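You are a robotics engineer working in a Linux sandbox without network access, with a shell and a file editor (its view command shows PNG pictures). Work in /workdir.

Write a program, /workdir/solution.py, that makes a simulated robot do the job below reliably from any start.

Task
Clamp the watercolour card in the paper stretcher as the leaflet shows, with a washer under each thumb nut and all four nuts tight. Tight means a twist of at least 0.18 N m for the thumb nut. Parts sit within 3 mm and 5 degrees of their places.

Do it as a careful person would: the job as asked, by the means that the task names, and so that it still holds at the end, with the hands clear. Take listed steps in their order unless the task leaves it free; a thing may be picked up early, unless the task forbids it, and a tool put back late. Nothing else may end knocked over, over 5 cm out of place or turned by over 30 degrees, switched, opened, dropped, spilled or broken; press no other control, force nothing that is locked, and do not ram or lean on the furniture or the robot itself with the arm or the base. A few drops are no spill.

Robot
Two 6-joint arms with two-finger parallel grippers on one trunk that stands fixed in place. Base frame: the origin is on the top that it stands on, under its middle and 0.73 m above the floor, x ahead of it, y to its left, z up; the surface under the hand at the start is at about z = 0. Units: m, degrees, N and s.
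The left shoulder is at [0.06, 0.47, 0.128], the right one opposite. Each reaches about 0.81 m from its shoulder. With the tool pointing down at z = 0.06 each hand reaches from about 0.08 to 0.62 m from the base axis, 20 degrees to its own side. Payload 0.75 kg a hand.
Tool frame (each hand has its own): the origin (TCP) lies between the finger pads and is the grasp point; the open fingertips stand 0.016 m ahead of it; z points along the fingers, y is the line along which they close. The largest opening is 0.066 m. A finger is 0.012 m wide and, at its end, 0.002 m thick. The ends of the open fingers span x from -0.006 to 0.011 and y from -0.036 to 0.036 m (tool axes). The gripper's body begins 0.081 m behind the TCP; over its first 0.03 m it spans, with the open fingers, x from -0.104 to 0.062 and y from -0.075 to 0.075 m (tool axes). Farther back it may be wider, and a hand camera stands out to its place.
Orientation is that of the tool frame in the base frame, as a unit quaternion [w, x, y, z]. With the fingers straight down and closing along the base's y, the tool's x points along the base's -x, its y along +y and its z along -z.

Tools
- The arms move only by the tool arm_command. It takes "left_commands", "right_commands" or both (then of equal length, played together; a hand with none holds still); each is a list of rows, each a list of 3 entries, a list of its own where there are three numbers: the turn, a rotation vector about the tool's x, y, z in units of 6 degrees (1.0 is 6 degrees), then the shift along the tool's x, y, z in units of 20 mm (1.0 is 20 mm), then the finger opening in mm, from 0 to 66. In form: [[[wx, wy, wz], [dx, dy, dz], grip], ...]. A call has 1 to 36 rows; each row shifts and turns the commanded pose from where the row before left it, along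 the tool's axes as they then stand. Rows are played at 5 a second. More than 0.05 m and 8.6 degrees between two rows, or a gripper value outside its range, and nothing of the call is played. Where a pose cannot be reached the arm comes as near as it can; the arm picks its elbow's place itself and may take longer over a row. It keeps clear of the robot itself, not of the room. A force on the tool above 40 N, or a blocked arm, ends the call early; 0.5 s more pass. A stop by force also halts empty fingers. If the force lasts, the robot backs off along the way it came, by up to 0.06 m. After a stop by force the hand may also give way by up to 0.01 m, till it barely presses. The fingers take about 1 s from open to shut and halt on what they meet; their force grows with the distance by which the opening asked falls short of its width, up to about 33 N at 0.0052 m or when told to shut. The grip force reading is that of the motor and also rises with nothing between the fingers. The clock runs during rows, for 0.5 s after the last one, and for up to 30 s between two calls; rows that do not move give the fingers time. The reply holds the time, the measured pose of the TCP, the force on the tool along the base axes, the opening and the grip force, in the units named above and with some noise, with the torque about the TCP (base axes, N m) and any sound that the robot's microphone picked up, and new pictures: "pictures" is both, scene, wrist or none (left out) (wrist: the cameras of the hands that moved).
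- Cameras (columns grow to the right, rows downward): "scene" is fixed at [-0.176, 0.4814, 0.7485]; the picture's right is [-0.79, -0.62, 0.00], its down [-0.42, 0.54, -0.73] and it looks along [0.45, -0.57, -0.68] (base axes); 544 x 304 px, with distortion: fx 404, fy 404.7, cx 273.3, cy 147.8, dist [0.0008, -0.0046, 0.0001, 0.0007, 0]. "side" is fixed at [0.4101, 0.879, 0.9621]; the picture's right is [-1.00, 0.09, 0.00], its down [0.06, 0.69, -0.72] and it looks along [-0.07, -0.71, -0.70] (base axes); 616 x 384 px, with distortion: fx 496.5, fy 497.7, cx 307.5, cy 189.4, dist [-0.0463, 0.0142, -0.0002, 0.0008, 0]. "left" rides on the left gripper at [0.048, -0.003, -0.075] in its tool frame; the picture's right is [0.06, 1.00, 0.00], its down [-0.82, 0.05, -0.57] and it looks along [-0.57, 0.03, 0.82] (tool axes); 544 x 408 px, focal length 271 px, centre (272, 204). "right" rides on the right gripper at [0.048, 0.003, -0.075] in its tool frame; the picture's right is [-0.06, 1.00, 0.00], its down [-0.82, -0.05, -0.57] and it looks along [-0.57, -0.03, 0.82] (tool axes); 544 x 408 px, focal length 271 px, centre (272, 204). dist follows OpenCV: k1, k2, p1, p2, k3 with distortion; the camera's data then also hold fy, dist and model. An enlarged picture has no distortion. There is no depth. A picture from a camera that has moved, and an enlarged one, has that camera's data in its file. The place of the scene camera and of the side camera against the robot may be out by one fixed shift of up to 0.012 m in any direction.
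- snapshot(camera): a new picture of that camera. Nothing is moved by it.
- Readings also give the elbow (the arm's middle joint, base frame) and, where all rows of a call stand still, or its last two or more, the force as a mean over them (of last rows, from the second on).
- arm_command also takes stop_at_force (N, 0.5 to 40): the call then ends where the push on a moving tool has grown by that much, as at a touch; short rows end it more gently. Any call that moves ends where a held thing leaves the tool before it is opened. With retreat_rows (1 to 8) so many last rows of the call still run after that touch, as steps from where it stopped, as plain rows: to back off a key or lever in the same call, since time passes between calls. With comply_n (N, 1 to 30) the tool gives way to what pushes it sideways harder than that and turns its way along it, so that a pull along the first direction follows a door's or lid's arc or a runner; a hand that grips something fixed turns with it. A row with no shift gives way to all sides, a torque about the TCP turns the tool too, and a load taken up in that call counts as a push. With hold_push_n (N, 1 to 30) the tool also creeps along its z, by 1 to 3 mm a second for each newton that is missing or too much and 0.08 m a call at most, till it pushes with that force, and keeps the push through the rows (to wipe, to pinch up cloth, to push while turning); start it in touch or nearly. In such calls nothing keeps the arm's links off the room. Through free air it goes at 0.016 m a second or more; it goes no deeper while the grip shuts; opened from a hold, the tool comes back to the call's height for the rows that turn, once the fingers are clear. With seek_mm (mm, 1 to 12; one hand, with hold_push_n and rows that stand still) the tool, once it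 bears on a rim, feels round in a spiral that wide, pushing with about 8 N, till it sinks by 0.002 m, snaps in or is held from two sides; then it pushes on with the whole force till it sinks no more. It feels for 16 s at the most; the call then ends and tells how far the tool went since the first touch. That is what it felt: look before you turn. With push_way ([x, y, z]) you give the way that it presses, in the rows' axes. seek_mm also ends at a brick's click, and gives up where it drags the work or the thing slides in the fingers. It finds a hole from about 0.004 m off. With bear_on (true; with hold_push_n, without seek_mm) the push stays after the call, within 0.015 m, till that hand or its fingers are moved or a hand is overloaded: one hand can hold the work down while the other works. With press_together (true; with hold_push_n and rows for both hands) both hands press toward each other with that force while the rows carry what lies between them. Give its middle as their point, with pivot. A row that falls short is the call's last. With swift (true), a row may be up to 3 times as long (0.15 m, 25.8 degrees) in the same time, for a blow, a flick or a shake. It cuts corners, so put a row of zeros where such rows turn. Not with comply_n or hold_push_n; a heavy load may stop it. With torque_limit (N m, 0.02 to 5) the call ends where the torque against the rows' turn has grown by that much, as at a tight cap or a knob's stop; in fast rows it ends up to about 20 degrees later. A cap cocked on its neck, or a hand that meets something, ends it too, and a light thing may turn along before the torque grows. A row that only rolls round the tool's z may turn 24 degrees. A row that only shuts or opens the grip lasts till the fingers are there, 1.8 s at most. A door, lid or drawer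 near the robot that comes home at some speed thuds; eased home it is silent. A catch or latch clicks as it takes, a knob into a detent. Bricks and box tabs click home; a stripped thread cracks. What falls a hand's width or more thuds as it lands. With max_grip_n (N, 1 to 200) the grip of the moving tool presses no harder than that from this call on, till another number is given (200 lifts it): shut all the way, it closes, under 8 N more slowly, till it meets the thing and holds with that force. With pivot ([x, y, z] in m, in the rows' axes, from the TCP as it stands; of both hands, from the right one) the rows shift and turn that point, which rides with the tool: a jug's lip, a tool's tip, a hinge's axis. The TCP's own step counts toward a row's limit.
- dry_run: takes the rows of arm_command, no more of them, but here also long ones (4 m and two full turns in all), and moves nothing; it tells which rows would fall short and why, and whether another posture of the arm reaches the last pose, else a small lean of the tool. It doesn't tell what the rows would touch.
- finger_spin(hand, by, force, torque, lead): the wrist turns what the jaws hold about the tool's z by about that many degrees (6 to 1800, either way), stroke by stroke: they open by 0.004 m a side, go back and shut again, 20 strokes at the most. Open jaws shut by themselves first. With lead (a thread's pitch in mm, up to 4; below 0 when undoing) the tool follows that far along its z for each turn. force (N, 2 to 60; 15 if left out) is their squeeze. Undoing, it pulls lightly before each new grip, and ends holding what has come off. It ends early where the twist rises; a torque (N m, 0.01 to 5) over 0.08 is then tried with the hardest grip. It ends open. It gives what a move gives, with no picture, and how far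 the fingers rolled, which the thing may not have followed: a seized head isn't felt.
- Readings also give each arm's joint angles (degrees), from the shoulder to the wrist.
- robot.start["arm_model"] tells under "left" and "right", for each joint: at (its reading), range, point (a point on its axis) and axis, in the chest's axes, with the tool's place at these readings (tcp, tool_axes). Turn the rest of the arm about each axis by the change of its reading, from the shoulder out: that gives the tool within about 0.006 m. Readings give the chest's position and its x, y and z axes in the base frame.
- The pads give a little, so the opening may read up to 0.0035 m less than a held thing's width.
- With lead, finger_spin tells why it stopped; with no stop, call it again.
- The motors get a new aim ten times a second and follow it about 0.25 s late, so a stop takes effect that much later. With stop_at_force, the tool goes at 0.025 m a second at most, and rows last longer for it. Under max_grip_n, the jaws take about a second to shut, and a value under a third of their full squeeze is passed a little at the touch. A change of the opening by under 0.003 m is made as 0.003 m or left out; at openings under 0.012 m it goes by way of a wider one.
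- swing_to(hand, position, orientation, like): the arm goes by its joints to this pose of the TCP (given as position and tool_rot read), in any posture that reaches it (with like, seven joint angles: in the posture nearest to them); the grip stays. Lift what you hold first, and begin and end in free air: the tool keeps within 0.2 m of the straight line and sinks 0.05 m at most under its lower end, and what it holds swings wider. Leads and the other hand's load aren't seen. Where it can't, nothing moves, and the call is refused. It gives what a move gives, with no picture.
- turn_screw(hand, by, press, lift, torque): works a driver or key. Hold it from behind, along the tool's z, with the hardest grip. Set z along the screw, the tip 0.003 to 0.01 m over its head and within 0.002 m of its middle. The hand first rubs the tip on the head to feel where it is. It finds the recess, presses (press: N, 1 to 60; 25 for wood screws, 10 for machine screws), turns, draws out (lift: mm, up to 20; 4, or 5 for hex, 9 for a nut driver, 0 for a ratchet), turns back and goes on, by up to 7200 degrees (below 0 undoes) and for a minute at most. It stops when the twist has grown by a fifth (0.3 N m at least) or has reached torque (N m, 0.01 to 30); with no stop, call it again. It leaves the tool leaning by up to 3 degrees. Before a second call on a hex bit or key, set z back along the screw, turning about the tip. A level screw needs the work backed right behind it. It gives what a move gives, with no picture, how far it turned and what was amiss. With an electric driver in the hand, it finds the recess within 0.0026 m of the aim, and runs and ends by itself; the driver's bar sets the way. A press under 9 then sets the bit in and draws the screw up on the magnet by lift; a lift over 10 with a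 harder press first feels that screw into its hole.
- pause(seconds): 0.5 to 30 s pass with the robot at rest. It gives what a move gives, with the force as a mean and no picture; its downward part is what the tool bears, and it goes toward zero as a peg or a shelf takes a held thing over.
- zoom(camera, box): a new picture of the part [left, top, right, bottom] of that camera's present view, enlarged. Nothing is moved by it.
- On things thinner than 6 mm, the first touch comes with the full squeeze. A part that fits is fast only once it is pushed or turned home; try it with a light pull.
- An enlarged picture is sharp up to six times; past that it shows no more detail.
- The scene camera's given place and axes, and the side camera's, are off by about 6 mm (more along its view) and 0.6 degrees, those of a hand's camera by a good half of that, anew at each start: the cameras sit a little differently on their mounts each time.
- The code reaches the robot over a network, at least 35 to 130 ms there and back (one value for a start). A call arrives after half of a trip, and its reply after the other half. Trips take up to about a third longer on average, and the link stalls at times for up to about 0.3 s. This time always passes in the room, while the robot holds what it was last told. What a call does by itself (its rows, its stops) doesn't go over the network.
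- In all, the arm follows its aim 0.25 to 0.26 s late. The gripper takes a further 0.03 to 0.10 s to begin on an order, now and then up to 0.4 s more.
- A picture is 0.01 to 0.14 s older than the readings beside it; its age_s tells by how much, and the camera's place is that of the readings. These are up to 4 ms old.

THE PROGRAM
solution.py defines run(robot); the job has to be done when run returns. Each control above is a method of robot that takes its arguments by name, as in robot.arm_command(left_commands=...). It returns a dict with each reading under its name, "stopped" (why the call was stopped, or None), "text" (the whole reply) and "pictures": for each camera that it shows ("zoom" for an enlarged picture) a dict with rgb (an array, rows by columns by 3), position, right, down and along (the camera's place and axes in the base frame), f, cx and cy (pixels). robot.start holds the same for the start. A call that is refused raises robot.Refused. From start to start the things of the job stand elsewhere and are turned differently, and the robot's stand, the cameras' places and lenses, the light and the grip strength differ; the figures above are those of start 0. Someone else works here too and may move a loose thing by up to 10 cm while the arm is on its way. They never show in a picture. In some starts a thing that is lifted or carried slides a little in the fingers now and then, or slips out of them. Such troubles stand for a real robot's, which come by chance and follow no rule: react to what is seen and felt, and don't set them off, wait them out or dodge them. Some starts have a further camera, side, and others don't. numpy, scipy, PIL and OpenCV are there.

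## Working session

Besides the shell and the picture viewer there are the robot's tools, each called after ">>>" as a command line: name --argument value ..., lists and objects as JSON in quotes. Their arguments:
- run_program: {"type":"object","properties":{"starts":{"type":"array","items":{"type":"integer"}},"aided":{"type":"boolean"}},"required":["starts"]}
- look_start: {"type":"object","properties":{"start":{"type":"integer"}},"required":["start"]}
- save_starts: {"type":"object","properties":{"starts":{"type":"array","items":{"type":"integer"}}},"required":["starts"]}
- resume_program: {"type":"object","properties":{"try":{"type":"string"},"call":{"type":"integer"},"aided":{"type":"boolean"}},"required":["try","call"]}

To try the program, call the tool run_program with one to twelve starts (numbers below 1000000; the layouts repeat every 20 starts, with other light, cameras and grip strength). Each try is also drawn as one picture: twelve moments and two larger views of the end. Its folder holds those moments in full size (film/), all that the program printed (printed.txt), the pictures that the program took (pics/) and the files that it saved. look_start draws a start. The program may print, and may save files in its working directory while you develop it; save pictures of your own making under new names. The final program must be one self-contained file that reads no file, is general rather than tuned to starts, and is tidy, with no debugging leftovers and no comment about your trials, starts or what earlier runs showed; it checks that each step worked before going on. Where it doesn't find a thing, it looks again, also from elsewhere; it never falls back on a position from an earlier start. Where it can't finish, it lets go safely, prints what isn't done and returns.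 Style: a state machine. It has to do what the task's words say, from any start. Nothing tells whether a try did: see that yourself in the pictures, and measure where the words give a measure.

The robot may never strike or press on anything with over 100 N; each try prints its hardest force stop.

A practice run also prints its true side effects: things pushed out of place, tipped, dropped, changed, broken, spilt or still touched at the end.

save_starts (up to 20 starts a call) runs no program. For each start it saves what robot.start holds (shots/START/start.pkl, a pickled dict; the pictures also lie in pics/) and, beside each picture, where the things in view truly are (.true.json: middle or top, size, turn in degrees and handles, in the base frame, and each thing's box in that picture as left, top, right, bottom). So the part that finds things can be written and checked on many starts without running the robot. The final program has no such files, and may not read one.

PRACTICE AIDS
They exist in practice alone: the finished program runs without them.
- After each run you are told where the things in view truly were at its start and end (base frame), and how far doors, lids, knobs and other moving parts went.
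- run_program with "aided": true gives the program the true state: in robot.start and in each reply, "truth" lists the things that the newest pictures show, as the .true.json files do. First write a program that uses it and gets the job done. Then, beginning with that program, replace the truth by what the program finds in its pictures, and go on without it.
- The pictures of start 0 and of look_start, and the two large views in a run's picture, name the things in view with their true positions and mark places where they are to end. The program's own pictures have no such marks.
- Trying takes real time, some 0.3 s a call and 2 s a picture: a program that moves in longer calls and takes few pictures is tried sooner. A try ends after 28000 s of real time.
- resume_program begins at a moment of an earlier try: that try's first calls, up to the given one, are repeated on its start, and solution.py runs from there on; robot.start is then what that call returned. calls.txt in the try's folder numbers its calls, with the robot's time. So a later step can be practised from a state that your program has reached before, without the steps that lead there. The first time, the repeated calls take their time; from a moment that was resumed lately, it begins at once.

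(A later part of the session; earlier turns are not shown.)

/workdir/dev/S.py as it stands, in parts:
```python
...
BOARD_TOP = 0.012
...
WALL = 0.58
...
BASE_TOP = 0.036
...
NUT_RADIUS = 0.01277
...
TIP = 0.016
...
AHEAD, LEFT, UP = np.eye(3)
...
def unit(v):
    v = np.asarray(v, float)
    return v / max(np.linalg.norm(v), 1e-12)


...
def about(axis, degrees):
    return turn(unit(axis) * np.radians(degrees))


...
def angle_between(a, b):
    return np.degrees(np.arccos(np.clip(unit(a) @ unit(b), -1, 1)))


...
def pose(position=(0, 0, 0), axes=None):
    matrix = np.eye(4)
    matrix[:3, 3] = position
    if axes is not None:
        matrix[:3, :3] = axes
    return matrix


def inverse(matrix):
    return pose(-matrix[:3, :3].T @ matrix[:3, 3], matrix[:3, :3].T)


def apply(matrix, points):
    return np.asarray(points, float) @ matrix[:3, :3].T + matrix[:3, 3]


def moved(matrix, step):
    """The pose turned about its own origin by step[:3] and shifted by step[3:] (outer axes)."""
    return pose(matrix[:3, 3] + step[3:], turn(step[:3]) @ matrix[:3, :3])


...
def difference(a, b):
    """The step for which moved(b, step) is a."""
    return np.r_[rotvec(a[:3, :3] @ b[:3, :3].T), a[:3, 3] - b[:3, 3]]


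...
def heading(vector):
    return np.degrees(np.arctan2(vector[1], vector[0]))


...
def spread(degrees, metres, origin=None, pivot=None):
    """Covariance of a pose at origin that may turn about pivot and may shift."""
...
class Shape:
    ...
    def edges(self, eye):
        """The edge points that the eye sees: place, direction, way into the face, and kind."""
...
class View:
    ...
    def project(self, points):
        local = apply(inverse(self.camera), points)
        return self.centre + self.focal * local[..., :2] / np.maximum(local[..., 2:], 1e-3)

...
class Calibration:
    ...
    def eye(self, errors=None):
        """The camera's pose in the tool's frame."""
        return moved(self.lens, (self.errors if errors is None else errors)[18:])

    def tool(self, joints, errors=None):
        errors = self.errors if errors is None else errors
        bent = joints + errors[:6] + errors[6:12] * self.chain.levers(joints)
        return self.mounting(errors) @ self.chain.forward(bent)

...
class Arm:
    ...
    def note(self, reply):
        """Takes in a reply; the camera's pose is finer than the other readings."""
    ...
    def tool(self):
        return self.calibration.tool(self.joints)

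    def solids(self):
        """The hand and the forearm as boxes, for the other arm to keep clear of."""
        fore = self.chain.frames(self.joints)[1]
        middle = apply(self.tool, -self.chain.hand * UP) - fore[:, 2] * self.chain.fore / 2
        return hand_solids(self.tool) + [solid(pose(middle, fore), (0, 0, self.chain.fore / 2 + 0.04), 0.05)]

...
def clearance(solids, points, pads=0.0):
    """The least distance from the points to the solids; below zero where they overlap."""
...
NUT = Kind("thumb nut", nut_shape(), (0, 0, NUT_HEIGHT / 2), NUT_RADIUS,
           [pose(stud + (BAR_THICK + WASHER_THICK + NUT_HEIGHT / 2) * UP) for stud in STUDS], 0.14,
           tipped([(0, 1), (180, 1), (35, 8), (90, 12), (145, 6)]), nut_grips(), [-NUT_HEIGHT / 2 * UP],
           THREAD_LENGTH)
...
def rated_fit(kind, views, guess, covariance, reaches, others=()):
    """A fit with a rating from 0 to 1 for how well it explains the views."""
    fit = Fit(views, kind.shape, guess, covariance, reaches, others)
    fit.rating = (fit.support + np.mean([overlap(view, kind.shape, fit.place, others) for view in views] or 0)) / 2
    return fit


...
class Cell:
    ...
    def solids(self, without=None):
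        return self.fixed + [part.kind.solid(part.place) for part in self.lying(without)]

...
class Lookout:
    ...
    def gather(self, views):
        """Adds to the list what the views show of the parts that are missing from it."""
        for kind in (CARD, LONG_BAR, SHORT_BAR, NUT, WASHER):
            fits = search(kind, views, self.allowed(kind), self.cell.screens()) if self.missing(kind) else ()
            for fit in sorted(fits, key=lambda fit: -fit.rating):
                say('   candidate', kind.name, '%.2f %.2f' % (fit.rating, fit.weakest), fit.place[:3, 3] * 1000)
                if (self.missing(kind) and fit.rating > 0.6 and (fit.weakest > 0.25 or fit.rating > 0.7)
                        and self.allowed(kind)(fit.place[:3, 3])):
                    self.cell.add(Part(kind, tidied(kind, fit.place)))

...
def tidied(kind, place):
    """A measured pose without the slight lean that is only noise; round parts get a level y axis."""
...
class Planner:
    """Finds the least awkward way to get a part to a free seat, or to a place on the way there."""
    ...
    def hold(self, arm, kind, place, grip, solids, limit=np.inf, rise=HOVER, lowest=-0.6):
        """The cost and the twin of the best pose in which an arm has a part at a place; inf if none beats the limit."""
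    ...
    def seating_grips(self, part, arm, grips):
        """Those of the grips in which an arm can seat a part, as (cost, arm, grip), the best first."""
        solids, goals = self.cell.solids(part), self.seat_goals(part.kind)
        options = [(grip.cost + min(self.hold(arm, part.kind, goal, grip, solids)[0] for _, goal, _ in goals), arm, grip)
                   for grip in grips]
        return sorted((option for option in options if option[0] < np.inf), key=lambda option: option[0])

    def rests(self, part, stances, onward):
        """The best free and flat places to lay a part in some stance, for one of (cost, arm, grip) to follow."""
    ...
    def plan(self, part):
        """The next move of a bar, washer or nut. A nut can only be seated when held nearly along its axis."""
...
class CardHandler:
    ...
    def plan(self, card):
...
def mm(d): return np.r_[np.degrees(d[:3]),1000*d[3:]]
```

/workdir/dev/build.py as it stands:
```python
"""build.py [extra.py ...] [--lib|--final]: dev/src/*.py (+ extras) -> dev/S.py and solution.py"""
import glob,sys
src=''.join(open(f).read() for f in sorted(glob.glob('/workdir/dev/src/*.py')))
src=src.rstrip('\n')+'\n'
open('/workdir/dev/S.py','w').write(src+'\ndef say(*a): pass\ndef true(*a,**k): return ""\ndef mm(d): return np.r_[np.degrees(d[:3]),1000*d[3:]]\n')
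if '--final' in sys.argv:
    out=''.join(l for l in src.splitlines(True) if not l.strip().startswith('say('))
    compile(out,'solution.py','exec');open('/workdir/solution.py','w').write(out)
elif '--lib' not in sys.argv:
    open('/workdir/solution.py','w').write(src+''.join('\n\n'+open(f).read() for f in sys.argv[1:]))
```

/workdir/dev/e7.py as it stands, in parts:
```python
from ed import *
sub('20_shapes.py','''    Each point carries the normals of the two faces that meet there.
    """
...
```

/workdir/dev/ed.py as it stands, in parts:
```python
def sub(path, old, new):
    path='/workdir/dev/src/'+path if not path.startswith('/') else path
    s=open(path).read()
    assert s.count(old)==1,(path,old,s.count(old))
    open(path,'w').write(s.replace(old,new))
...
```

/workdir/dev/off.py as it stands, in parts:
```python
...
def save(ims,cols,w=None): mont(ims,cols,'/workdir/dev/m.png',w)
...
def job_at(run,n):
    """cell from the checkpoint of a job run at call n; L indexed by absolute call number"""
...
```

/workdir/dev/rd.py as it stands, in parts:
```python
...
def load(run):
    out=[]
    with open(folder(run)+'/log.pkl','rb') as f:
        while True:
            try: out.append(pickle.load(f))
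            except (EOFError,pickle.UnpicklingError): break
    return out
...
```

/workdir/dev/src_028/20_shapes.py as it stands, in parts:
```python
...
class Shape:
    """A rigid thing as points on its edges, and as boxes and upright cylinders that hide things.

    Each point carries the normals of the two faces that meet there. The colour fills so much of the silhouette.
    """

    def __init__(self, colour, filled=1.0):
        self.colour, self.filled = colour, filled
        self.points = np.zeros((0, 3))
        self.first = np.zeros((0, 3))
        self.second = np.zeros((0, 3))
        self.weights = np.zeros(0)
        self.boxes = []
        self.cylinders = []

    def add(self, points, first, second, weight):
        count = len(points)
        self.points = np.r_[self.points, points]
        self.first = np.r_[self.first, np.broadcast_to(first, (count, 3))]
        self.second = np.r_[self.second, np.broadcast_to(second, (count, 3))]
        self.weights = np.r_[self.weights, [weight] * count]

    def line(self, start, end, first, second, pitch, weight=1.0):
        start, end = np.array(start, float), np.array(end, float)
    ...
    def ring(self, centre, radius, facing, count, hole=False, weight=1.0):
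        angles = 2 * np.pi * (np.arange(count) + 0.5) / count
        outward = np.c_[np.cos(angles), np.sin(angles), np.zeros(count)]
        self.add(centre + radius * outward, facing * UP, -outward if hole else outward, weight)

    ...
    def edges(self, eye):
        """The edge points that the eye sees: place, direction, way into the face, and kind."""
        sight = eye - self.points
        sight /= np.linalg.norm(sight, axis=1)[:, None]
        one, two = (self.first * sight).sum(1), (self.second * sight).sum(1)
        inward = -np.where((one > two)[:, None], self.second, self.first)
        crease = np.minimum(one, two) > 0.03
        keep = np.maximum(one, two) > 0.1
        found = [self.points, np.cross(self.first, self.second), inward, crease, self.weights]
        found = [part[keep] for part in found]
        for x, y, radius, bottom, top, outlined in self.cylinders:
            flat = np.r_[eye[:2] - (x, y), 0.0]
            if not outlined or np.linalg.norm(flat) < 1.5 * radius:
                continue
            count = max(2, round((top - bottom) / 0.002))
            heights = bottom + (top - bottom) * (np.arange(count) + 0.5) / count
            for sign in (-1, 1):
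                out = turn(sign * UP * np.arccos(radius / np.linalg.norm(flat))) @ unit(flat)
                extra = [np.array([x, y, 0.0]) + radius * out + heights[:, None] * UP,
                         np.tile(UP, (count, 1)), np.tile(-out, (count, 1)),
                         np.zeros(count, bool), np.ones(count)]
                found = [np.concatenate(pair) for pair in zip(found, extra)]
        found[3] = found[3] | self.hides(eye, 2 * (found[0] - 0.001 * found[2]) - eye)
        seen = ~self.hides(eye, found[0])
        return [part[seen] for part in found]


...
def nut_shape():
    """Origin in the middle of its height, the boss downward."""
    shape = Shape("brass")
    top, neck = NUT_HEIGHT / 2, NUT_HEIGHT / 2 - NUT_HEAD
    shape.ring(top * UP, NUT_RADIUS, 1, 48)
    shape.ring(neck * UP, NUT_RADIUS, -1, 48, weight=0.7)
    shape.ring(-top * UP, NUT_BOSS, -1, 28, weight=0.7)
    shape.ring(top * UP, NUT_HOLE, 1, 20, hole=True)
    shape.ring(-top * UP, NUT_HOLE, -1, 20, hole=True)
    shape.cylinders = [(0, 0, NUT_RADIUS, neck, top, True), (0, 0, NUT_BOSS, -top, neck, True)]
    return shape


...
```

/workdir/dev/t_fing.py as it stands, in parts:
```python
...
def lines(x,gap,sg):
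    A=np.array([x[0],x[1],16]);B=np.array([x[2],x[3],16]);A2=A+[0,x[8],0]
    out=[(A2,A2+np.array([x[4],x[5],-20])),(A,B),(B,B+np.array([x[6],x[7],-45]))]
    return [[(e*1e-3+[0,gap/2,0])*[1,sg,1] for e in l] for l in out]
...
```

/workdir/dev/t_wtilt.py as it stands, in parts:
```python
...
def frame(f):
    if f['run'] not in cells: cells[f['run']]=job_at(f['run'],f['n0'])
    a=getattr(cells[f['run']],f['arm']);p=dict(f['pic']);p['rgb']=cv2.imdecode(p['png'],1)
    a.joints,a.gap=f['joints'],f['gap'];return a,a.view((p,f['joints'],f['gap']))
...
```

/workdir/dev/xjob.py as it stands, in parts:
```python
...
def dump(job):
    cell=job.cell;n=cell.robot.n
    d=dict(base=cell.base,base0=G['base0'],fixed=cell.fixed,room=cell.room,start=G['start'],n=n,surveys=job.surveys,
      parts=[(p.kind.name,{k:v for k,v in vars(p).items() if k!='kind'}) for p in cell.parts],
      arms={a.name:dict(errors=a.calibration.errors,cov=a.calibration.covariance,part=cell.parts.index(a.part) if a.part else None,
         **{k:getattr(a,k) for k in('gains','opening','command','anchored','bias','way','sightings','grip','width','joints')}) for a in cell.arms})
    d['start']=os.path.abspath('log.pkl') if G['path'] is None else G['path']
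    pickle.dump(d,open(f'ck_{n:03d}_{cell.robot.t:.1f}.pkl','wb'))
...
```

View /workdir/dev/m.png

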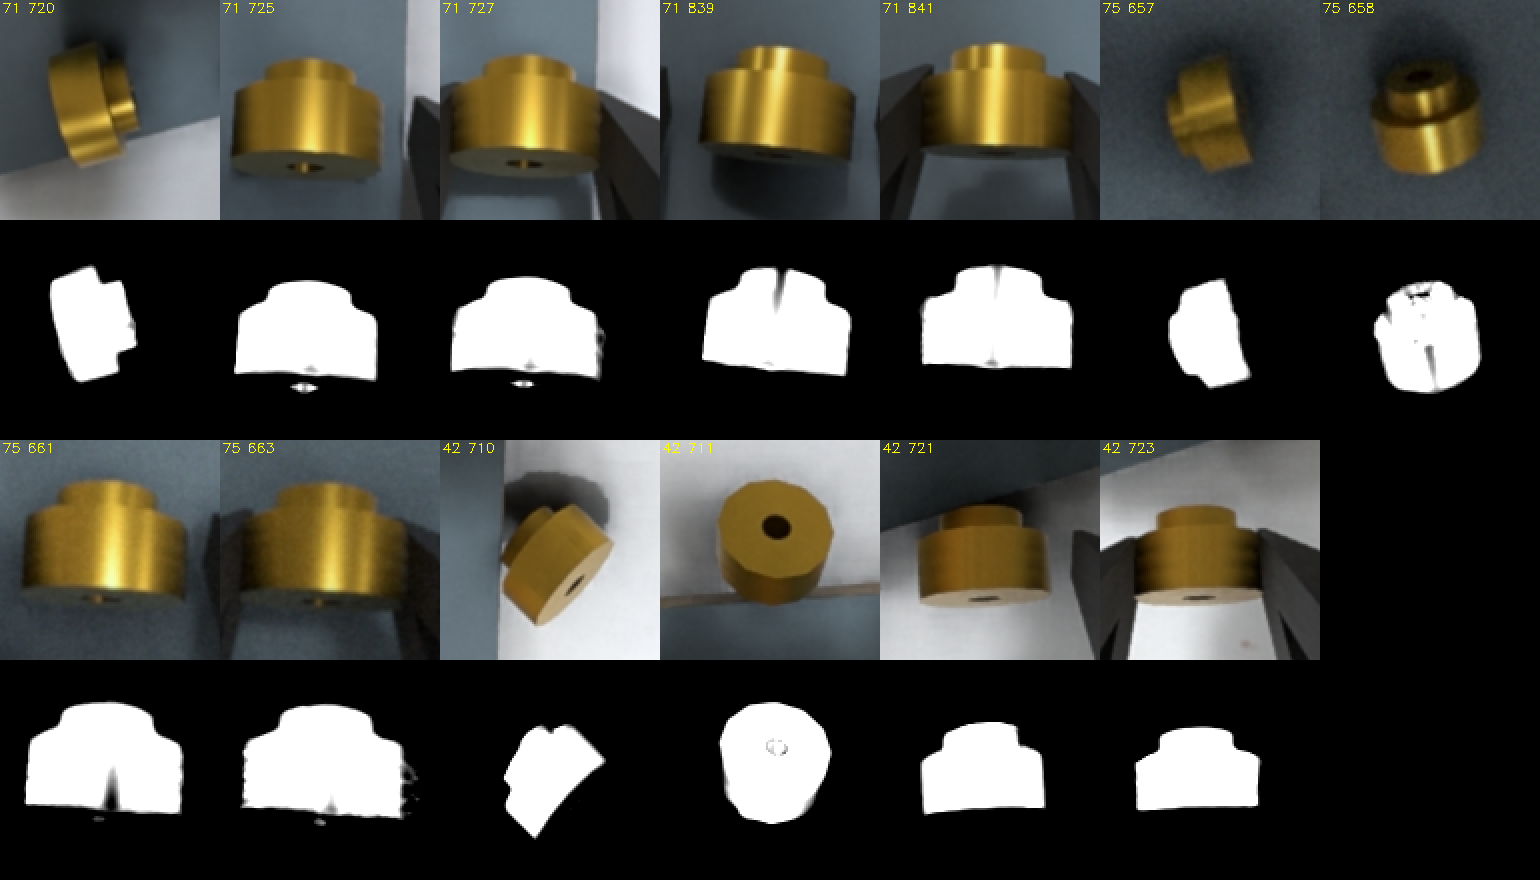

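```bash
cd /workdir/dev && cat > mk_n.py <<'E'
"""collect held-nut frames with the program's own fitted place (from truth + tool) from aided runs"""
from off import *
import os,re
out=[]
for d in sorted(glob.glob('/workdir/runs/02[78]_start*')):
    run=os.path.basename(d);K=int(run.split('start')[1])
    cks=sorted(glob.glob(d+'/ck_*.pkl'));n0=int(os.path.basename(cks[0]).split('_')[1]);cell=job_at(run,n0);base0=pickle.load(open(cks[0],'rb'))['base0']
    W=base0@inverse(pose([0.36,truth.yb(K),BASE_TOP]));L=load(run);lines=open(d+'/out.txt').read().split('\n')
    for j,l in enumerate(lines):
        if l.startswith('   lifted') and 'grip thumb nut' in lines[j-1] and 'TRUE' in l:
            i=int(l.split('#')[1]);o=L[i][2];c=[c for c in o['pictures'] if c in('left','right')][0];a=getattr(cell,c);a.note(o)
            t=min((t for t in o['truth'] if t['name']=='thumb nut'),key=lambda t:np.linalg.norm(apply(W,t['centre'])-a.tool[:3,3]))
            out.append(dict(run=run,i=i,arm=c,pic={k:v for k,v in o['pictures'][c].items() if k!='rgb'},joints=a.joints,gap=a.gap,centre=apply(W,t['centre']),tilt=t['tilt'],n0=n0))
pickle.dump(out,open('n_frames.pkl','wb'));print(len(out))
E
python3 mk_n.py; cat > e12.py <<'E'
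from ed import *
sub('20_shapes.py','''    Each point carries the normals of the two faces that meet there. The colour fills so much of the silhouette.
    """

    def __init__(self, colour, filled=1.0):
        self.colour, self.filled = colour, filled
''','''    Each point carries the normals of the two faces that meet there. The colour fills so much of the silhouette.
    A first face that is seen under a sine below the sheen only mirrors what lies behind it.
    """

    def __init__(self, colour, filled=1.0, sheen=0.1):
        self.colour, self.filled, self.sheen = colour, filled, sheen
''')
sub('20_shapes.py','keep = np.maximum(one, two) > 0.1','keep = (one > self.sheen) | (two > 0.1)')
sub('20_shapes.py','shape = Shape("brass")','shape = Shape("brass", sheen=0.42)')
E
python3 e12.py; python3 build.py --lib; cat > t_nfit.py <<'E'
from t_wtilt import *
N=pickle.load(open('n_frames.pkl','rb'));res={}
for f in N:
    a,v=frame(f);T=a.tool;c=apply(T,apply(inverse(T),f['centre'])*(1,0,1));axes=np.kron(np.eye(2),T[:3,:3])
    NUT.shape.sheen=0.42
    G=[pose(c,about(T[:3,1],s*f['tilt'])@about(UP,heading(T[:3,1])-90)) for s in(1,-1)]
    P=max(G,key=lambda g:rated_fit(NUT,[v],g,spread(1,0.001),(5,3)).rating)
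    row=[]
    for sheen in(0.1,0.42,0.55):
        NUT.shape.sheen=sheen;g=inverse(T)@P
        fit=rated_fit(NUT,[v],P,axes@spread((3,10,3),(0.003,0.0005,0.003),g[:3,3],TIP*UP)@axes.T,(14,8,4,3))
        row.append((fit.rating,angle_between(fit.place[:3,2],UP)-f['tilt'],1000*np.linalg.norm(fit.place[:3,3]-c)))
    cs=unit(v.camera[:3,3]-c)@P[:3,2];res[f['run'],f['i']]=row
    if abs(cs)<0.62 or max(abs(r[1]) for r in row)>4: print(f['run'],f['i'],'cos %.2f'%cs,np.array(row).ravel())
A=np.array(list(res.values()));print(np.abs(A).mean(0))
E
python3 t_nfit.py
```

```text
113
027_start42 723 cos 0.22 [0.88 8.98 4.6  0.88 9.   4.48 0.88 9.   4.48]
027_start42 765 cos -0.08 [0.95 0.24 1.19 0.95 0.24 1.19 0.95 0.24 1.19]
027_start50 728 cos 0.39 [0.73 0.6  2.16 0.83 0.58 2.2  0.83 0.58 2.2 ]
027_start50 743 cos 0.94 [ 0.85 -6.35  2.01  0.85 -6.35  2.01  0.85 -6.35  2.01]
027_start54 879 cos 0.99 [ 0.87 -4.2   0.43  0.87 -4.2   0.43  0.87 -4.2   0.43]
028_start61 574 cos 0.38 [0.73 0.34 1.67 0.83 0.38 1.65 0.83 0.38 1.65]
028_start61 589 cos 0.20 [0.85 8.2  4.31 0.8  2.   1.99 0.8  2.   1.99]
028_start61 703 cos -0.10 [ 0.7  -2.32  0.9   0.7  -2.32  0.93  0.7  -2.32  0.93]
028_start69 359 cos 0.29 [0.62 0.39 2.17 0.76 0.47 2.09 0.76 0.47 2.09]
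028_start69 512 cos 0.32 [ 0.65 -0.35  0.87  0.79 -0.34  0.85  0.79 -0.34  0.85]
028_start71 712 cos -0.52 [ 0.64 -0.15  1.25  0.65 -0.14  1.26  0.7  -0.65  1.05]
028_start71 727 cos 0.29 [ 0.75 13.37  2.02  0.77  0.46  1.5   0.77  0.46  1.5 ]
028_start71 841 cos 0.18 [0.91 6.75 3.97 0.91 6.75 3.97 0.91 6.75 3.97]
028_start75 663 cos 0.22 [0.83 9.02 5.55 0.83 9.02 5.39 0.83 9.02 5.39]
028_start75 806 cos -0.38 [0.77 0.77 0.64 0.85 1.06 0.67 0.85 1.06 0.67]
028_start75 820 cos -0.34 [0.72 0.68 0.86 0.83 0.71 0.84 0.83 0.71 0.84]
028_start75 833 cos -0.36 [0.74 0.85 0.79 0.84 0.88 0.8  0.84 0.88 0.8 ]
028_start75 849 cos -0.38 [0.8  0.83 0.91 0.86 0.83 0.98 0.86 0.83 0.98]
028_start75 863 cos -0.35 [0.72 0.74 0.87 0.83 0.78 0.87 0.83 0.78 0.87]
028_start75 877 cos -0.45 [0.86 0.47 0.57 0.88 0.63 0.68 0.88 0.63 0.68]
028_start75 890 cos -0.44 [0.83 1.15 0.21 0.86 1.34 0.32 0.86 1.34 0.32]
028_start75 903 cos -0.44 [0.86 0.81 0.71 0.89 1.04 0.8  0.89 1.04 0.8 ]
028_start76 472 cos -0.52 [ 0.89 -1.04  0.31  0.89 -1.04  0.31  0.87 -0.73  0.39]
[[0.88 1.09 1.18]
 [0.88 0.93 1.16]
 [0.88 0.93 1.16]]
```

```bash
cd /workdir/dev && cat viz.py | head -30; cat > t_nfit2.py <<'E'
from t_wtilt import *
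N=pickle.load(open('n_frames.pkl','rb'));ims=[]
for f in N:
    if (f['run'][-2:],f['i']) not in(('42',723),('71',841),('75',663),('61',589),('71',727)): continue
    a,v=frame(f);T=a.tool;c=apply(T,apply(inverse(T),f['centre'])*(1,0,1));axes=np.kron(np.eye(2),T[:3,:3])
    G=[pose(c,about(T[:3,1],s*f['tilt'])@about(UP,heading(T[:3,1])-90)) for s in(1,-1)]
    P=max(G,key=lambda g:rated_fit(NUT,[v],g,spread(1,0.001),(5,3)).rating);g=inverse(T)@P;col=[]
    for deg,reaches in(((3,0.5,3),(5,3,3)),((3,10,3),(14,8,4,3))):
        fit=rated_fit(NUT,[v],P,axes@spread(deg,(0.003,0.0005,0.003),g[:3,3],TIP*UP)@axes.T,reaches)
        print(f['i'],'%.2f %.2f'%(fit.rating,fit.support),mm(difference(inverse(T)@fit.place,g)))
        x,y=v.project(c).astype(int);im=cv2.resize(np.clip(v.image,0,255).astype(np.uint8)[y-45:y+45,x-50:x+50,::-1],None,fx=3,fy=3,interpolation=cv2.INTER_CUBIC)
        pts=NUT.shape.edges(apply(inverse(fit.place),v.camera[:3,3]))[0]
        for p in v.project(apply(fit.place,pts)): cv2.circle(im,tuple(((p-(x-50,y-45)+.5)*3).astype(int)),1,(255,0,255),-1)
        col.append(im)
    ims.append(np.vstack(col))
save(ims,5)
E
python3 t_nfit2.py
```

```text
import cv2,numpy as np,S
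def canvas(view,scale=1,gamma=1.0):
    im=np.clip(view.image[...,::-1],0,255)
    im=(255*(im/255)**gamma).astype(np.uint8)
    if scale!=1: im=cv2.resize(im,None,fx=scale,fy=scale,interpolation=cv2.INTER_CUBIC)
    return np.ascontiguousarray(im)
def draw(im,view,shape,T,col=(0,255,255),scale=1,r=0):
    pts=shape.edges(S.apply(S.inverse(T),view.camera[:3,3]))[0]
    dots(im,view,S.apply(T,pts),col,scale,r)
def dots(im,view,P,col=(0,255,255),scale=1,r=0):
    for u in view.project(np.atleast_2d(P)):
        if np.abs(u).max()<3000:
            u=(u+0.5)*scale-0.5
            cv2.circle(im,(int(round(u[0])),int(round(u[1]))),r,col,-1)
def label(im,t,y=14):
    cv2.putText(im,t,(3,y),0,0.45,(0,0,0),3);cv2.putText(im,t,(3,y),0,0.45,(255,255,255),1)
723 0.78 0.77 [-0.44  0.03  0.48 -0.22  0.23 -1.62]
723 0.88 0.81 [-0.48  8.99  0.79 -1.49  0.05  4.22]
589 0.76 0.71 [-0.2   0.09 -0.75  2.32 -0.24 -1.26]
589 0.80 0.75 [-0.19  2.01 -0.82  1.97 -0.24  0.2 ]
727 0.78 0.78 [ 0.36  0.08 -0.49 -0.44 -0.05 -1.71]
727 0.77 0.76 [ 0.34  0.46 -0.55 -0.53 -0.06 -1.4 ]
841 0.78 0.71 [ 0.71  0.06 -0.46  1.29  0.09 -0.15]
841 0.91 0.87 [ 0.79  6.74 -0.3   0.41  0.17  3.94]
663 0.77 0.72 [-0.37  0.02  0.38  0.34 -0.02 -0.37]
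663 0.83 0.72 [ 0.1   9.02 -0.18 -0.77 -0.    5.34]
```

View /workdir/dev/m.png

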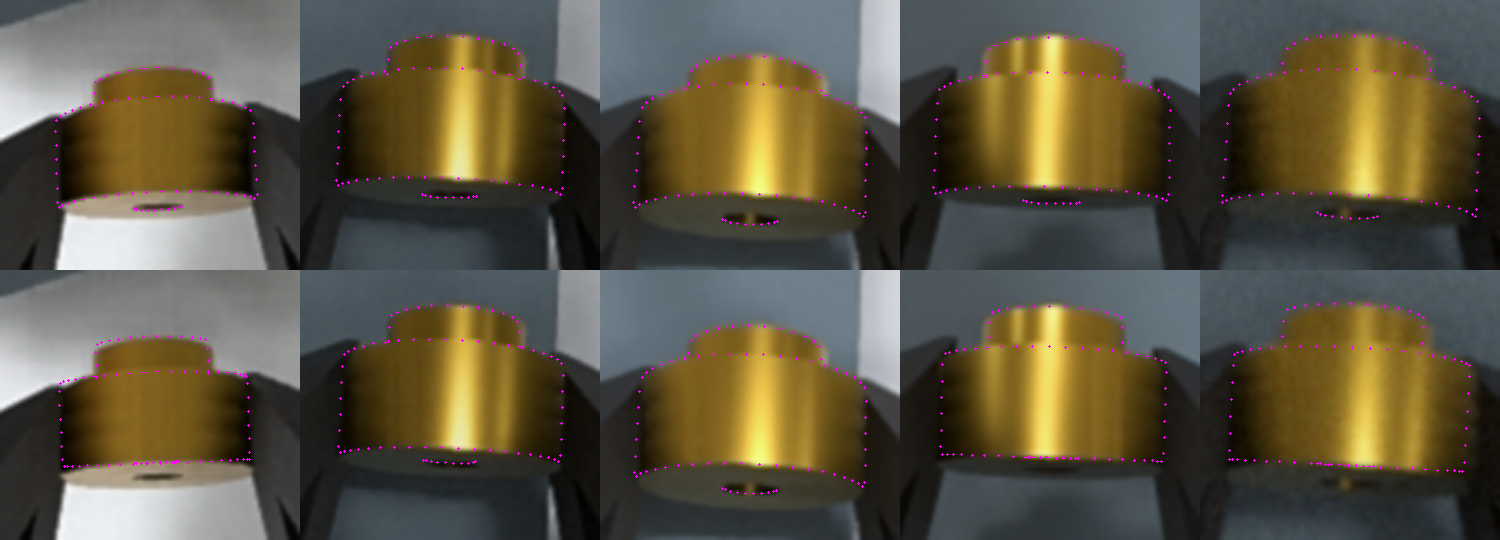

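```bash
cd /workdir/dev && cat > e13.py <<'E'
from ed import *
sub('20_shapes.py','''        self.weights = np.zeros(0)
''','''        self.weights = np.zeros(0)
        self.in_hole = np.zeros(0, bool)
''')
sub('20_shapes.py','def add(self, points, first, second, weight):','def add(self, points, first, second, weight, hole=False):')
sub('20_shapes.py','''        self.weights = np.r_[self.weights, [weight] * count]
''','''        self.weights = np.r_[self.weights, [weight] * count]
        self.in_hole = np.r_[self.in_hole, [hole] * count]
''')
sub('20_shapes.py','-outward if hole else outward, weight)','-outward if hole else outward, weight, hole)')
sub('20_shapes.py','keep = (one > self.sheen) | (two > 0.1)','keep = (one > self.sheen) | ((two > 0.1) & ~self.in_hole)')
E
python3 e13.py; python3 build.py --lib; python3 t_nfit.py
```

```text
027_start42 723 cos 0.22 [0.65 0.4  1.39 0.9  0.39 1.4  0.9  0.39 1.4 ]
027_start42 765 cos -0.08 [0.95 0.07 1.2  0.95 0.07 1.2  0.95 0.07 1.2 ]
027_start50 728 cos 0.39 [0.73 0.6  2.16 0.86 2.52 0.31 0.86 2.52 0.31]
027_start50 743 cos 0.94 [ 0.85 -6.35  2.01  0.85 -6.35  2.01  0.85 -6.35  2.01]
027_start54 879 cos 0.99 [ 0.87 -4.2   0.43  0.87 -4.2   0.43  0.87 -4.2   0.43]
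028_start61 574 cos 0.38 [0.73 0.34 1.67 0.86 2.02 0.32 0.86 2.02 0.32]
028_start61 589 cos 0.20 [0.73 1.57 2.08 0.87 0.85 2.34 0.87 0.85 2.34]
028_start61 703 cos -0.10 [0.49 4.43 1.35 0.59 4.91 1.52 0.59 4.91 1.52]
028_start69 359 cos 0.29 [0.64 3.72 0.88 0.84 1.8  0.83 0.84 1.8  0.83]
028_start69 512 cos 0.32 [ 0.65 -0.35  0.87  0.83  0.68  0.75  0.83  0.68  0.75]
028_start71 712 cos -0.52 [ 0.64 -0.15  1.25  0.65 -0.15  1.28  0.72 -1.07  0.88]
028_start71 727 cos 0.29 [0.62 0.44 1.58 0.87 0.97 1.2  0.87 0.97 1.2 ]
028_start71 841 cos 0.18 [0.9  0.69 1.22 0.9  0.65 1.22 0.9  0.65 1.22]
028_start75 663 cos 0.22 [0.65 0.93 0.37 0.88 0.48 0.27 0.88 0.48 0.27]
028_start75 806 cos -0.38 [0.77 0.77 0.64 0.85 0.38 1.01 0.85 0.38 1.01]
028_start75 820 cos -0.34 [0.72 0.68 0.86 0.85 0.03 1.23 0.85 0.03 1.23]
028_start75 833 cos -0.36 [0.74 0.85 0.79 0.84 0.56 1.   0.84 0.56 1.  ]
028_start75 849 cos -0.38 [ 0.8   0.83  0.91  0.86 -0.54  1.69  0.86 -0.54  1.69]
028_start75 863 cos -0.35 [0.72 0.74 0.87 0.84 0.64 0.94 0.84 0.64 0.94]
028_start75 877 cos -0.45 [ 0.86  0.47  0.57  0.89 -0.04  1.1   0.89 -0.04  1.1 ]
028_start75 890 cos -0.44 [0.83 1.15 0.21 0.86 0.24 0.95 0.86 0.24 0.95]
028_start75 903 cos -0.44 [0.86 0.81 0.71 0.88 1.69 0.51 0.88 1.69 0.51]
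028_start76 472 cos -0.52 [ 0.89 -1.04  0.31  0.89 -1.04  0.31  0.92 -1.08  1.65]
[[0.87 0.76 1.05]
 [0.89 0.76 1.05]
 [0.89 0.77 1.06]]
```

```bash
cd /workdir/dev && sed -i 's/sheen=0.42/sheen=0.5/' src/20_shapes.py && awk '/#663/{p=1} p' ../runs/028_start75/out.txt | grep "move\|lifted\|put down\|TROUBLE\|inspect th\|stance" | cut -c1-150 | head -52; cat src/75_plan.py | sed -n 22,200p
```

```text
   lifted TRUE err [ 1.4 -2.9 -4.9]  tilt 99/90 [0.253, 0.218, 0.056] #663
TROUBLE the thumb nut cannot be put there as it is held
   put down TRUE err [-2.  -0.4 -5.1]  tilt 90/81 [0.256, 0.225, 0.031] #667
   inspect thumb nut [155.61 245.85   8.25] tilt 0 0.86 [0.86 0.9 ]
   move left cost 41 seat None pitch 10 [ 0.91  0.   10.96] [219.13  48.63  21.62]
   lifted TRUE err [ 0.8 -0.7 -1.2]  tilt 4/0 [0.159, 0.241, 0.038] #677
   put down TRUE err [ 1.   0.  -1.2]  tilt 0/5 [0.223, 0.044, 0.024] #680
   inspect thumb nut [217.34  49.13  20.66] tilt 1 0.85 [0.87 0.9 ]
   move right cost 10 seat 2 pitch 5 [ 0.96  0.   10.99] [ 435.91 -164.59   70.12]
   lifted TRUE err [-0.8  1.  -0.4]  tilt 1/1 [0.221, 0.043, 0.044] #694
   stance right cost 0 lean 0
   inspect thumb nut [254.98 229.94  25.16] tilt 79 0.68 [0.69 0.69]
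   inspect thumb nut [253.21 230.77  24.37] tilt 90 0.88 [0.89 0.87]
   move left cost 43 seat None pitch 85 [5.48 0.   8.72] [255.15 226.99  26.67]
   lifted TRUE err [ 0.4 -0.4 -0.5]  tilt 91/90 [0.256, 0.227, 0.054] #806
   put down TRUE err [ 0.9 -0.7  0.2]  tilt 90/89 [0.257, 0.224, 0.027] #809
   inspect thumb nut [253.5  228.23  24.56] tilt 92 0.85 [0.85 0.82]
   move left cost 43 seat None pitch 85 [5.48 0.   8.72] [254.7  206.99  26.66]
   lifted TRUE err [ 0.5 -1.1 -0.8]  tilt 91/90 [0.258, 0.225, 0.053] #820
   put down TRUE err [ 0.6 -0.7 -0.5]  tilt 90/90 [0.258, 0.204, 0.028] #823
   inspect thumb nut [253.96 209.17  23.29] tilt 90 0.79 [0.77 0.86]
   move left cost 44 seat None pitch 85 [5.48 0.   8.72] [224.25 187.67  26.65]
   lifted TRUE err [ 0.6  0.1 -0.5]  tilt 91/90 [0.258, 0.204, 0.054] #833
   put down TRUE err [ 0.8 -0.4 -0.8]  tilt 90/90 [0.227, 0.184, 0.028] #836
   inspect thumb nut [223.83 188.59  24.21] tilt 89 0.69 [0.7 0.7]
   move left cost 44 seat None pitch 85 [5.48 0.   8.72] [255.15 226.99  26.67]
   lifted TRUE err [ 0.9 -0.6 -0.3]  tilt 91/90 [0.226, 0.185, 0.054] #849
   put down TRUE err [ 0.4 -0.5  0.2]  tilt 90/89 [0.259, 0.223, 0.028] #852
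   inspect thumb nut [254.23 228.2   24.67] tilt 91 0.74 [0.84 0.66]
   move left cost 43 seat None pitch 85 [5.48 0.   8.72] [255.15 226.99  26.67]
   lifted TRUE err [ 0.5 -0.1 -0.8]  tilt 91/90 [0.257, 0.226, 0.054] #863
   put down TRUE err [ 0.7 -0.7 -0.2]  tilt 90/90 [0.258, 0.223, 0.028] #866
   inspect thumb nut [253.64 227.53  24.34] tilt 90 0.80 [0.77 0.86]
   move left cost 44 seat None pitch 90 [5.5 0.  8.5] [255.15 226.99  26.67]
   lifted TRUE err [ 0.1 -0.1 -0.6]  tilt 90/90 [0.258, 0.223, 0.056] #877
   put down TRUE err [ 0.3 -0.6  0.2]  tilt 90/89 [0.258, 0.223, 0.027] #880
   inspect thumb nut [253.86 228.17  24.3 ] tilt 90 0.80 [0.76 0.85]
   move left cost 44 seat None pitch 90 [5.5 0.  8.5] [254.7  206.99  26.66]
   lifted TRUE err [-0.1 -0.2 -0.2]  tilt 91/90 [0.257, 0.225, 0.055] #890
   put down TRUE err [ 0.1 -0.8  0.1]  tilt 90/89 [0.259, 0.203, 0.028] #893
   inspect thumb nut [254.42 208.13  24.82] tilt 90 0.82 [0.84 0.85]
   move left cost 44 seat None pitch 90 [5.5 0.  8.5] [255.6  246.98  26.67]
   lifted TRUE err [ 0.7 -1.1 -0.1]  tilt 91/90 [0.259, 0.205, 0.054] #903
   put down TRUE err [ 0.8 -0.3 -0.1]  tilt 90/90 [0.258, 0.243, 0.027] #906
   inspect thumb nut [253.82 247.9   24.57] tilt 91 0.80 [0.75 0.84]
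   move left cost 43 seat None pitch 85 [5.48 0.   8.72] [226.05 267.65  26.66]
TROUBLE the left arm was stopped: stopped in row 5 (left hand): the held thing left the tool; the commanded pose is now the measured one
   inspect thumb nut [252.36 245.58  20.8 ] tilt 1 0.90 [0.9 0.9]
   move left cost 43 seat None pitch 10 [ 0.91  0.   10.96] [220.65  27.71  21.86]
   lifted TRUE err [ 0.3 -0.5  0.7]  tilt 2/0 [0.255, 0.241, 0.049] #927
   put down TRUE err [-0.7 -1.2  0.7]  tilt 0/2 [0.225, 0.025, 0.021] #930
   inspect thumb nut [220.64  28.92  20.51] tilt 0 0.89 [0.89 0.91]
    return min(options, key=lambda option: option[0], default=default)


class Move:
    """One arm takes a part in one grip and brings it to a goal: a seat, a place to rest, or the other hand."""

    def __init__(self, cost, arm, grip, twin, goal, seat=None, aloft=False):
        self.cost, self.arm, self.grip, self.twin = cost, arm, grip, twin
        self.goal, self.seat, self.aloft = goal, seat, aloft


class Planner:
    """Finds the least awkward way to get a part to a free seat, or to a place on the way there."""

    RELAY = 20

    def __init__(self, cell):
        self.cell = cell

    def hold(self, arm, kind, place, grip, solids, limit=np.inf, rise=HOVER, lowest=-0.6):
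        """The cost and the twin of the best pose in which an arm has a part at a place; inf if none beats the limit."""
        tools = place @ kind.twins @ inverse(grip.place)
        best = (np.inf, None)
        if tools[:, 2, 2].min() > lowest:
            return best
        above = tools.copy()
        above[:, :3, 3] += rise * way_out(tools)
        costs = np.array([1, 0.5]) @ arm.strain(np.r_[tools, above]).reshape(2, -1)
        costs += np.where(tools[:, 2, 2] > lowest, np.inf, 6 * np.arccos(-0.9999 * tools[:, 2, 2]) + 20 * abs(tools[:, 2, 1]))
        points, pads = hand_cloud(round(grip.width + FINGER_ROOM, 3))
        for index in np.argsort(costs):
            if costs[index] >= min(limit, best[0] - 2):
                break
            hand, way = apply(tools[index], points), way_out(tools[index])
            if clearance(solids, hand + 0.002 * (kind is WASHER) * way, pads) > 0.0002:
                tight = ramp(clearance(solids, hand + 0.007 * way, pads), 0.005, 0)
                best = cheapest([best, (costs[index] + 12 * tight, kind.twins[index])])
        return best

    def seat_goals(self, kind):
        """Where a part is let go at each free seat."""
        return [(0, shifted(self.cell.base @ kind.seats[seat], kind.drop * UP), seat) for seat in self.cell.free_seats(kind)]

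    def carry(self, part, goals, grips, limit=np.inf):
        """The best move to one of the goals, which are given as (cost, place, seat); or None."""
        kind, solids, best = part.kind, self.cell.solids(part), None
        giver = self.cell.holder(part)
        around = {"solids": solids + giver.solids(), "lowest": 0.5} if giver else {"solids": solids}
        for grip, arm in product(grips, self.cell.arms):
            if arm is not giver and goals and grip.cost + goals[0][0] < limit:
                taking, twin = self.hold(arm, kind, part.place, grip, limit=limit - grip.cost - goals[0][0], **around)
                for cost, goal, seat in goals:
                    cost += grip.cost + taking + self.cell.whim()
                    if cost < limit:
                        cost += self.hold(arm, kind, goal, grip, solids, limit - cost)[0]
                    if cost < limit:
                        best, limit = Move(cost, arm, grip, twin, goal, seat), cost
        return best

    def seating_grips(self, part, arm, grips):
        """Those of the grips in which an arm can seat a part, as (cost, arm, grip), the best first."""
        solids, goals = self.cell.solids(part), self.seat_goals(part.kind)
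        options = [(grip.cost + min(self.hold(arm, part.kind, goal, grip, solids)[0] for _, goal, _ in goals), arm, grip)
                   for grip in grips]
        return sorted((option for option in options if option[0] < np.inf), key=lambda option: option[0])

    def rests(self, part, stances, onward):
        """The best free and flat places to lay a part in some stance, for one of (cost, arm, grip) to follow."""
        cell, kind, solids, spots, goals = self.cell, part.kind, self.cell.solids(part), [], []
        for x, y, (level, cost) in product(np.arange(-0.225, 0.12, 0.03), np.arange(-0.3, 0.36, 0.02),
                                           ((BOARD_TOP, 0), (0, 3), (BASE_TOP, 15))):
            spot = apply(cell.base, (x, y, level - BASE_TOP))
            if clearance(solids, spot[None] + 0.03 * UP) > 0.024 and clearance(cell.fixed, spot[None] - 0.002 * UP) < 0:
                spots.append((cost + 20 * np.linalg.norm(spot - part.place[:3, 3]), spot))
        for (cost, spot), stance in product(sorted(spots, key=lambda option: option[0]), stances):
            axes, cost = cell.base[:3, :3] @ stance, cost + self.RELAY
            place = pose(spot - (kind.cloud @ axes.T)[:, 2].min() * UP, axes)
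            worst = further = goals[15][0] - cost if len(goals) > 15 else np.inf
            for extra, arm, grip in onward:
                if extra < further:
                    further = min(further, extra + self.hold(arm, kind, place, grip, solids, further - extra)[0])
            outline = (kind.cloud * (1 + 0.005 / kind.size)) @ axes.T * (1, 1, 0) + spot
            if (further < worst and clearance(solids, outline + 0.013 * UP) > 0.012
                    and all(clearance(cell.fixed, point[None]) < 0 for point in outline[::6] - 0.002 * UP)):
                goals.append((cost + further, shifted(place, 0.0015 * UP), None))
                goals.sort(key=lambda goal: goal[0])
        return goals[:24]

    def meeting(self, part):
        """A move that holds a bar out in the air, so that the other hand can take it by another face."""
        cell, kind, pairs = self.cell, part.kind, []
        points, pads = hand_cloud(round(BAR_WIDTH + FINGER_ROOM, 3))
        for giver in cell.arms:
            takes = [(grip.cost, grip, *self.hold(giver, kind, part.place, grip, cell.solids(part))) for grip in kind.grips]
            takes = sorted((take for take in takes if take[2] < np.inf), key=lambda take: take[0] + take[2])
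            puts = self.seating_grips(part, cell.other(giver), kind.grips)
            for (own, first, taking, twin), (putting, _, second), other in product(takes[:40], puts[:40], kind.twins):
                tools = inverse(first.place), other @ inverse(second.place)
                if clearance(hand_solids(tools[0]), apply(tools[1], points), pads) > 0.012:
                    pairs.append((own + taking + putting, giver, first, twin, tools))
        best = None
        for cost, giver, grip, twin, tools in sorted(pairs, key=lambda pair: pair[0])[:20]:
            for y, yaw, roll in product((-0.05, 0, 0.05), range(0, 360, 45), range(0, 360, 45)):
                place = pose((cell.base[0, 3] - 0.03, y, 0.18), about(UP, yaw) @ about(AHEAD, roll))
                hands = [(arm, place @ tool) for arm, tool in zip((giver, cell.other(giver)), tools)]
                if all(tool[2, 2] < 0.1 and tool[1, 2] * arm.chain.side < 0.1 for arm, tool in hands):
                    total = cost + sum(arm.strain(tool) for arm, tool in hands)
                    if total < (best.cost if best else np.inf):
                        best = Move(total, giver, grip, twin, place, aloft=True)
        return best

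    def relay(self, part, stances, onward, limit=np.inf):
        """A move to a place of rest. A nut may be let go a little askew, and then tips into its stance."""
        goals = self.rests(part, stances, onward)
        move = self.carry(part, goals, part.kind.grips, limit)
        if move or part.kind is not NUT or limit < np.inf:
            return move
        askew = [(cost, shifted(place @ pose(axes=axes), 0.002 * UP), None)
                 for cost, place, _ in goals[:8] for axes in tipped([(18, 8)])]
        return self.carry(part, askew, part.kind.grips)

    def clearings(self, part):
        """Places close by, on the same level, where a part would have more room round it."""
        solids, goals = self.cell.solids(part), []
        outline = apply(part.place, part.kind.cloud)
        outline[:, 2] = outline[:, 2].min()
        least = min(0.003, clearance(solids, outline + 0.004 * UP) - 0.0005)
        for distance, yaw in product((0.015, 0.03, 0.045), range(0, 360, 30)):
            shift = distance * about(UP, yaw)[:, 0]
            if (all(clearance(solids, outline + share * shift + 0.004 * UP) > least for share in (0.25, 0.5, 0.75, 1))
                    and clearance(self.cell.fixed, outline.mean(0)[None] + shift - 0.003 * UP) < 0):
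                room = clearance(solids, outline + shift + 0.024 * UP)
                goals.append((2000 * (0.024 - room) + 200 * distance, shifted(levelled(part.place), shift), None))
        return sorted(goals, key=lambda goal: goal[0])

    def dragging(self, part, goals):
        """A move that drags a part to one of the goals; its grip has the open fingertips just above the part."""
        top = (part.kind.cloud @ part.place[:3, :3].T)[:, 2].max() + 0.004
        part.place = levelled(part.place)
        grips = [Grip(pinched(leaning(yaw), top * UP, (TIP_MIDDLE, 0, TIP)), min(part.kind.half[0], 0.038))
                 for yaw in (range(0, 180, 30) if part.kind is CARD else [90])]
        return self.carry(part, goals, grips)

    def plan(self, part):
        """The next move of a bar, washer or nut. A nut can only be seated when held nearly along its axis."""
        kind = part.kind
        seating = [grip for grip in kind.grips if grip.place[2, 2] < (-0.97 if kind is NUT else -0.5)]
        move = self.carry(part, self.seat_goals(kind), seating)
        if self.cell.holder(part) or (move and move.cost < self.RELAY + 20):
            return move
        onward = [option for arm in self.cell.arms for option in self.seating_grips(part, arm, seating[:40])[:3]]
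        if part.place[2, 2] > -0.5:
            stances = [np.eye(3)] if kind.radius else [np.eye(3), about(UP, 90)]
            move = self.relay(part, stances, onward, move.cost - 5 if move else np.inf) or move
        if move or kind is WASHER:
            return move
        if kind is not NUT:
            return self.meeting(part)
        onward = [(0, arm, grip) for arm, grip in product(self.cell.arms, kind.grips)
                  if abs(angle_between(grip.place[:3, 2], -UP) - 45) < 1 and grip.cost < 8]
        return self.relay(part, [about(UP, yaw) @ about(LEFT, 90) for yaw in range(0, 360, 45)], onward)
```

```bash
cd /workdir/dev && python3 build.py --lib && ls ../runs/028_start75/ck_* | tr '\n' ' ' | sed 's/..\/runs\/028_start75\///g'; cat > t_chain.py <<'E'
"""t_chain.py run ck seed count: planner chains for random nut poses"""
from off import *
run,n,seed,count=sys.argv[1],int(sys.argv[2]),int(sys.argv[3]),int(sys.argv[4])
cell=job_at(run,n);pl=Planner(cell);cell.right.chain.wall=cell.base[1,3]-WALL
nut=[p for p in cell.parts if p.kind is NUT and not p.done][0];rng=np.random.default_rng(seed)
def chain(place):
    nut.place=place;out=[];t=time.process_time()
    for k in range(6):
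        m=pl.plan(nut)
        if m is None: out.append('NONE');break
        gp=m.grip.place[:3,2];out.append('%s p%.0f (%.0f,%.0f) t%.0f'%(m.arm.name[0],np.degrees(np.arctan2(gp[0],-gp[2])),*(1000*m.goal[:2,3]),angle_between(m.goal[:3,2],UP)))
        if m.seat is not None: break
        g=m.goal
        if 5<angle_between(g[:3,2],UP)<30: g=pose(g[:3,3]-0.002*UP)
        nut.place=tidied(NUT,moved(g,np.r_[0,0,rng.normal()*0.05,rng.normal(size=2)*0.002,-0.0015]))
    print('(%.0f,%.0f) t%.0f h%.0f:'%(*(1000*place[:2,3]),angle_between(place[:3,2],UP),heading(place[:3,2])),' > '.join(out),'%.0fs'%(time.process_time()-t),flush=True)
if count==0:
    for h in range(0,360,45): chain(tidied(NUT,pose((0.2535,0.228,0.0245),about(UP,h)@about(LEFT,90))))
k=0
while k<count:
    x,y=rng.uniform((-0.23,-0.25),(0.15,0.36));tilt=rng.choice([90,90,180,0]);lvl=BOARD_TOP if x>-0.16 else 0
    if abs(x+0.16)<0.015: continue
    P=pose(apply(cell.base,(x,y,lvl-BASE_TOP+(NUT_RADIUS if tilt==90 else 0.008))),about(UP,rng.uniform(0,360))@about(LEFT,tilt))
    if clearance(cell.solids(nut),apply(P,NUT.cloud*(1.5,1.5,1))+0.008*UP)<0.001: continue
    chain(tidied(NUT,P));k+=1
E
time python3 t_chain.py 028_start75 $(ls ../runs/028_start75/ck_* | sed 's/.*ck_//; s/_.*//' | awk '$1<806' | sort -n | tail -1) 0 0
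```

```text
ck_038_165.3.pkl ck_078_277.3.pkl ck_080_284.1.pkl ck_1039_2422.1.pkl ck_115_350.3.pkl ck_159_432.7.pkl ck_198_510.0.pkl ck_264_627.1.pkl ck_289_669.9.pkl ck_311_713.6.pkl ck_352_800.3.pkl ck_395_898.0.pkl ck_448_983.5.pkl ck_526_1166.5.pkl ck_538_1200.3.pkl ck_561_1249.1.pkl ck_639_1426.3.pkl ck_670_1525.5.pkl ck_716_1627.7.pkl ck_794_1805.2.pkl ck_919_2143.7.pkl ck_966_2248.0.pkl (254,228) t90 h0: l p-85 (255,227) t90 > l p-85 (255,227) t90 > l p-85 (255,227) t90 > l p-85 (255,227) t90 > l p-85 (255,227) t90 > l p-85 (255,227) t90 42s
(254,228) t90 h45: l p40 (222,68) t0 > r p-5 (269,-166) t0 1s
(254,228) t90 h90: l p-50 (222,68) t0 > r p10 (269,-166) t0 1s
(254,228) t90 h135: l p-50 (222,68) t0 > r p-5 (269,-166) t0 1s
(254,228) t90 h180: l p90 (255,227) t90 > l p-50 (222,68) t0 > r p5 (269,-166) t0 8s
(254,228) t90 h-135: l p90 (255,227) t90 > l p-50 (222,68) t0 > r p10 (269,-166) t0 9s
(254,228) t90 h-90: r p40 (274,-254) t0 > r p0 (269,-166) t0 1s
(254,228) t90 h-45: l p-90 (255,227) t90 > r p40 (274,-254) t0 > r p0 (269,-166) t0 4s
real	1m8.674s
user	1m8.690s
sys	0m0.083s
```

```bash
cd /workdir/dev && cat > t_c2.py <<'E'
from off import *
cell=job_at('028_start75',794);pl=Planner(cell)
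nut=[p for p in cell.parts if p.kind is NUT and not p.done][0];kind=NUT
nut.place=tidied(NUT,pose((0.2535,0.228,0.0245),about(LEFT,90)));solids=cell.solids(nut)
seating=[g for g in kind.grips if g.place[2,2]<-0.97]
onward=[o for arm in cell.arms for o in pl.seating_grips(nut,arm,seating[:40])[:3]]
goals=pl.rests(nut,[np.eye(3)],onward);print([(round(c),*(1000*g[:3,3]).round()) for c,g,_ in goals][:24:4])
for arm,g in product(cell.arms,kind.grips):
    gp=g.place[:3,2];p=np.degrees(np.arctan2(gp[0],-gp[2]))
    if 35<abs(p)<55 and g.cost<9:
        t=pl.hold(arm,kind,nut.place,g,solids)[0]
        if t<np.inf: print(arm.name,round(p),round(g.cost,1),'take %.0f'%t,'put',[round(min(pl.hold(arm,kind,x,g,solids)[0],999)) for _,x,_ in goals[:24:3]])
E
python3 t_c2.py
```

```text
[(29, np.float64(217.0), np.float64(-132.0), np.float64(22.0)), (29, np.float64(217.0), np.float64(-152.0), np.float64(22.0)), (30, np.float64(275.0), np.float64(-234.0), np.float64(22.0)), (30, np.float64(335.0), np.float64(-235.0), np.float64(22.0)), (30, np.float64(305.0), np.float64(-214.0), np.float64(22.0)), (32, np.float64(221.0), np.float64(28.0), np.float64(22.0))]
left 45 4.5 take 10 put [999, 999, 999, 999, 999, 999, 999, 999]
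left 50 5.0 take 10 put [999, 999, 999, 999, 999, 999, 999, 999]
left 45 7.5 take 10 put [999, 999, 999, 999, 999, 999, 999, 999]
left 50 8.0 take 10 put [999, 999, 999, 999, 999, 999, 999, 999]
```

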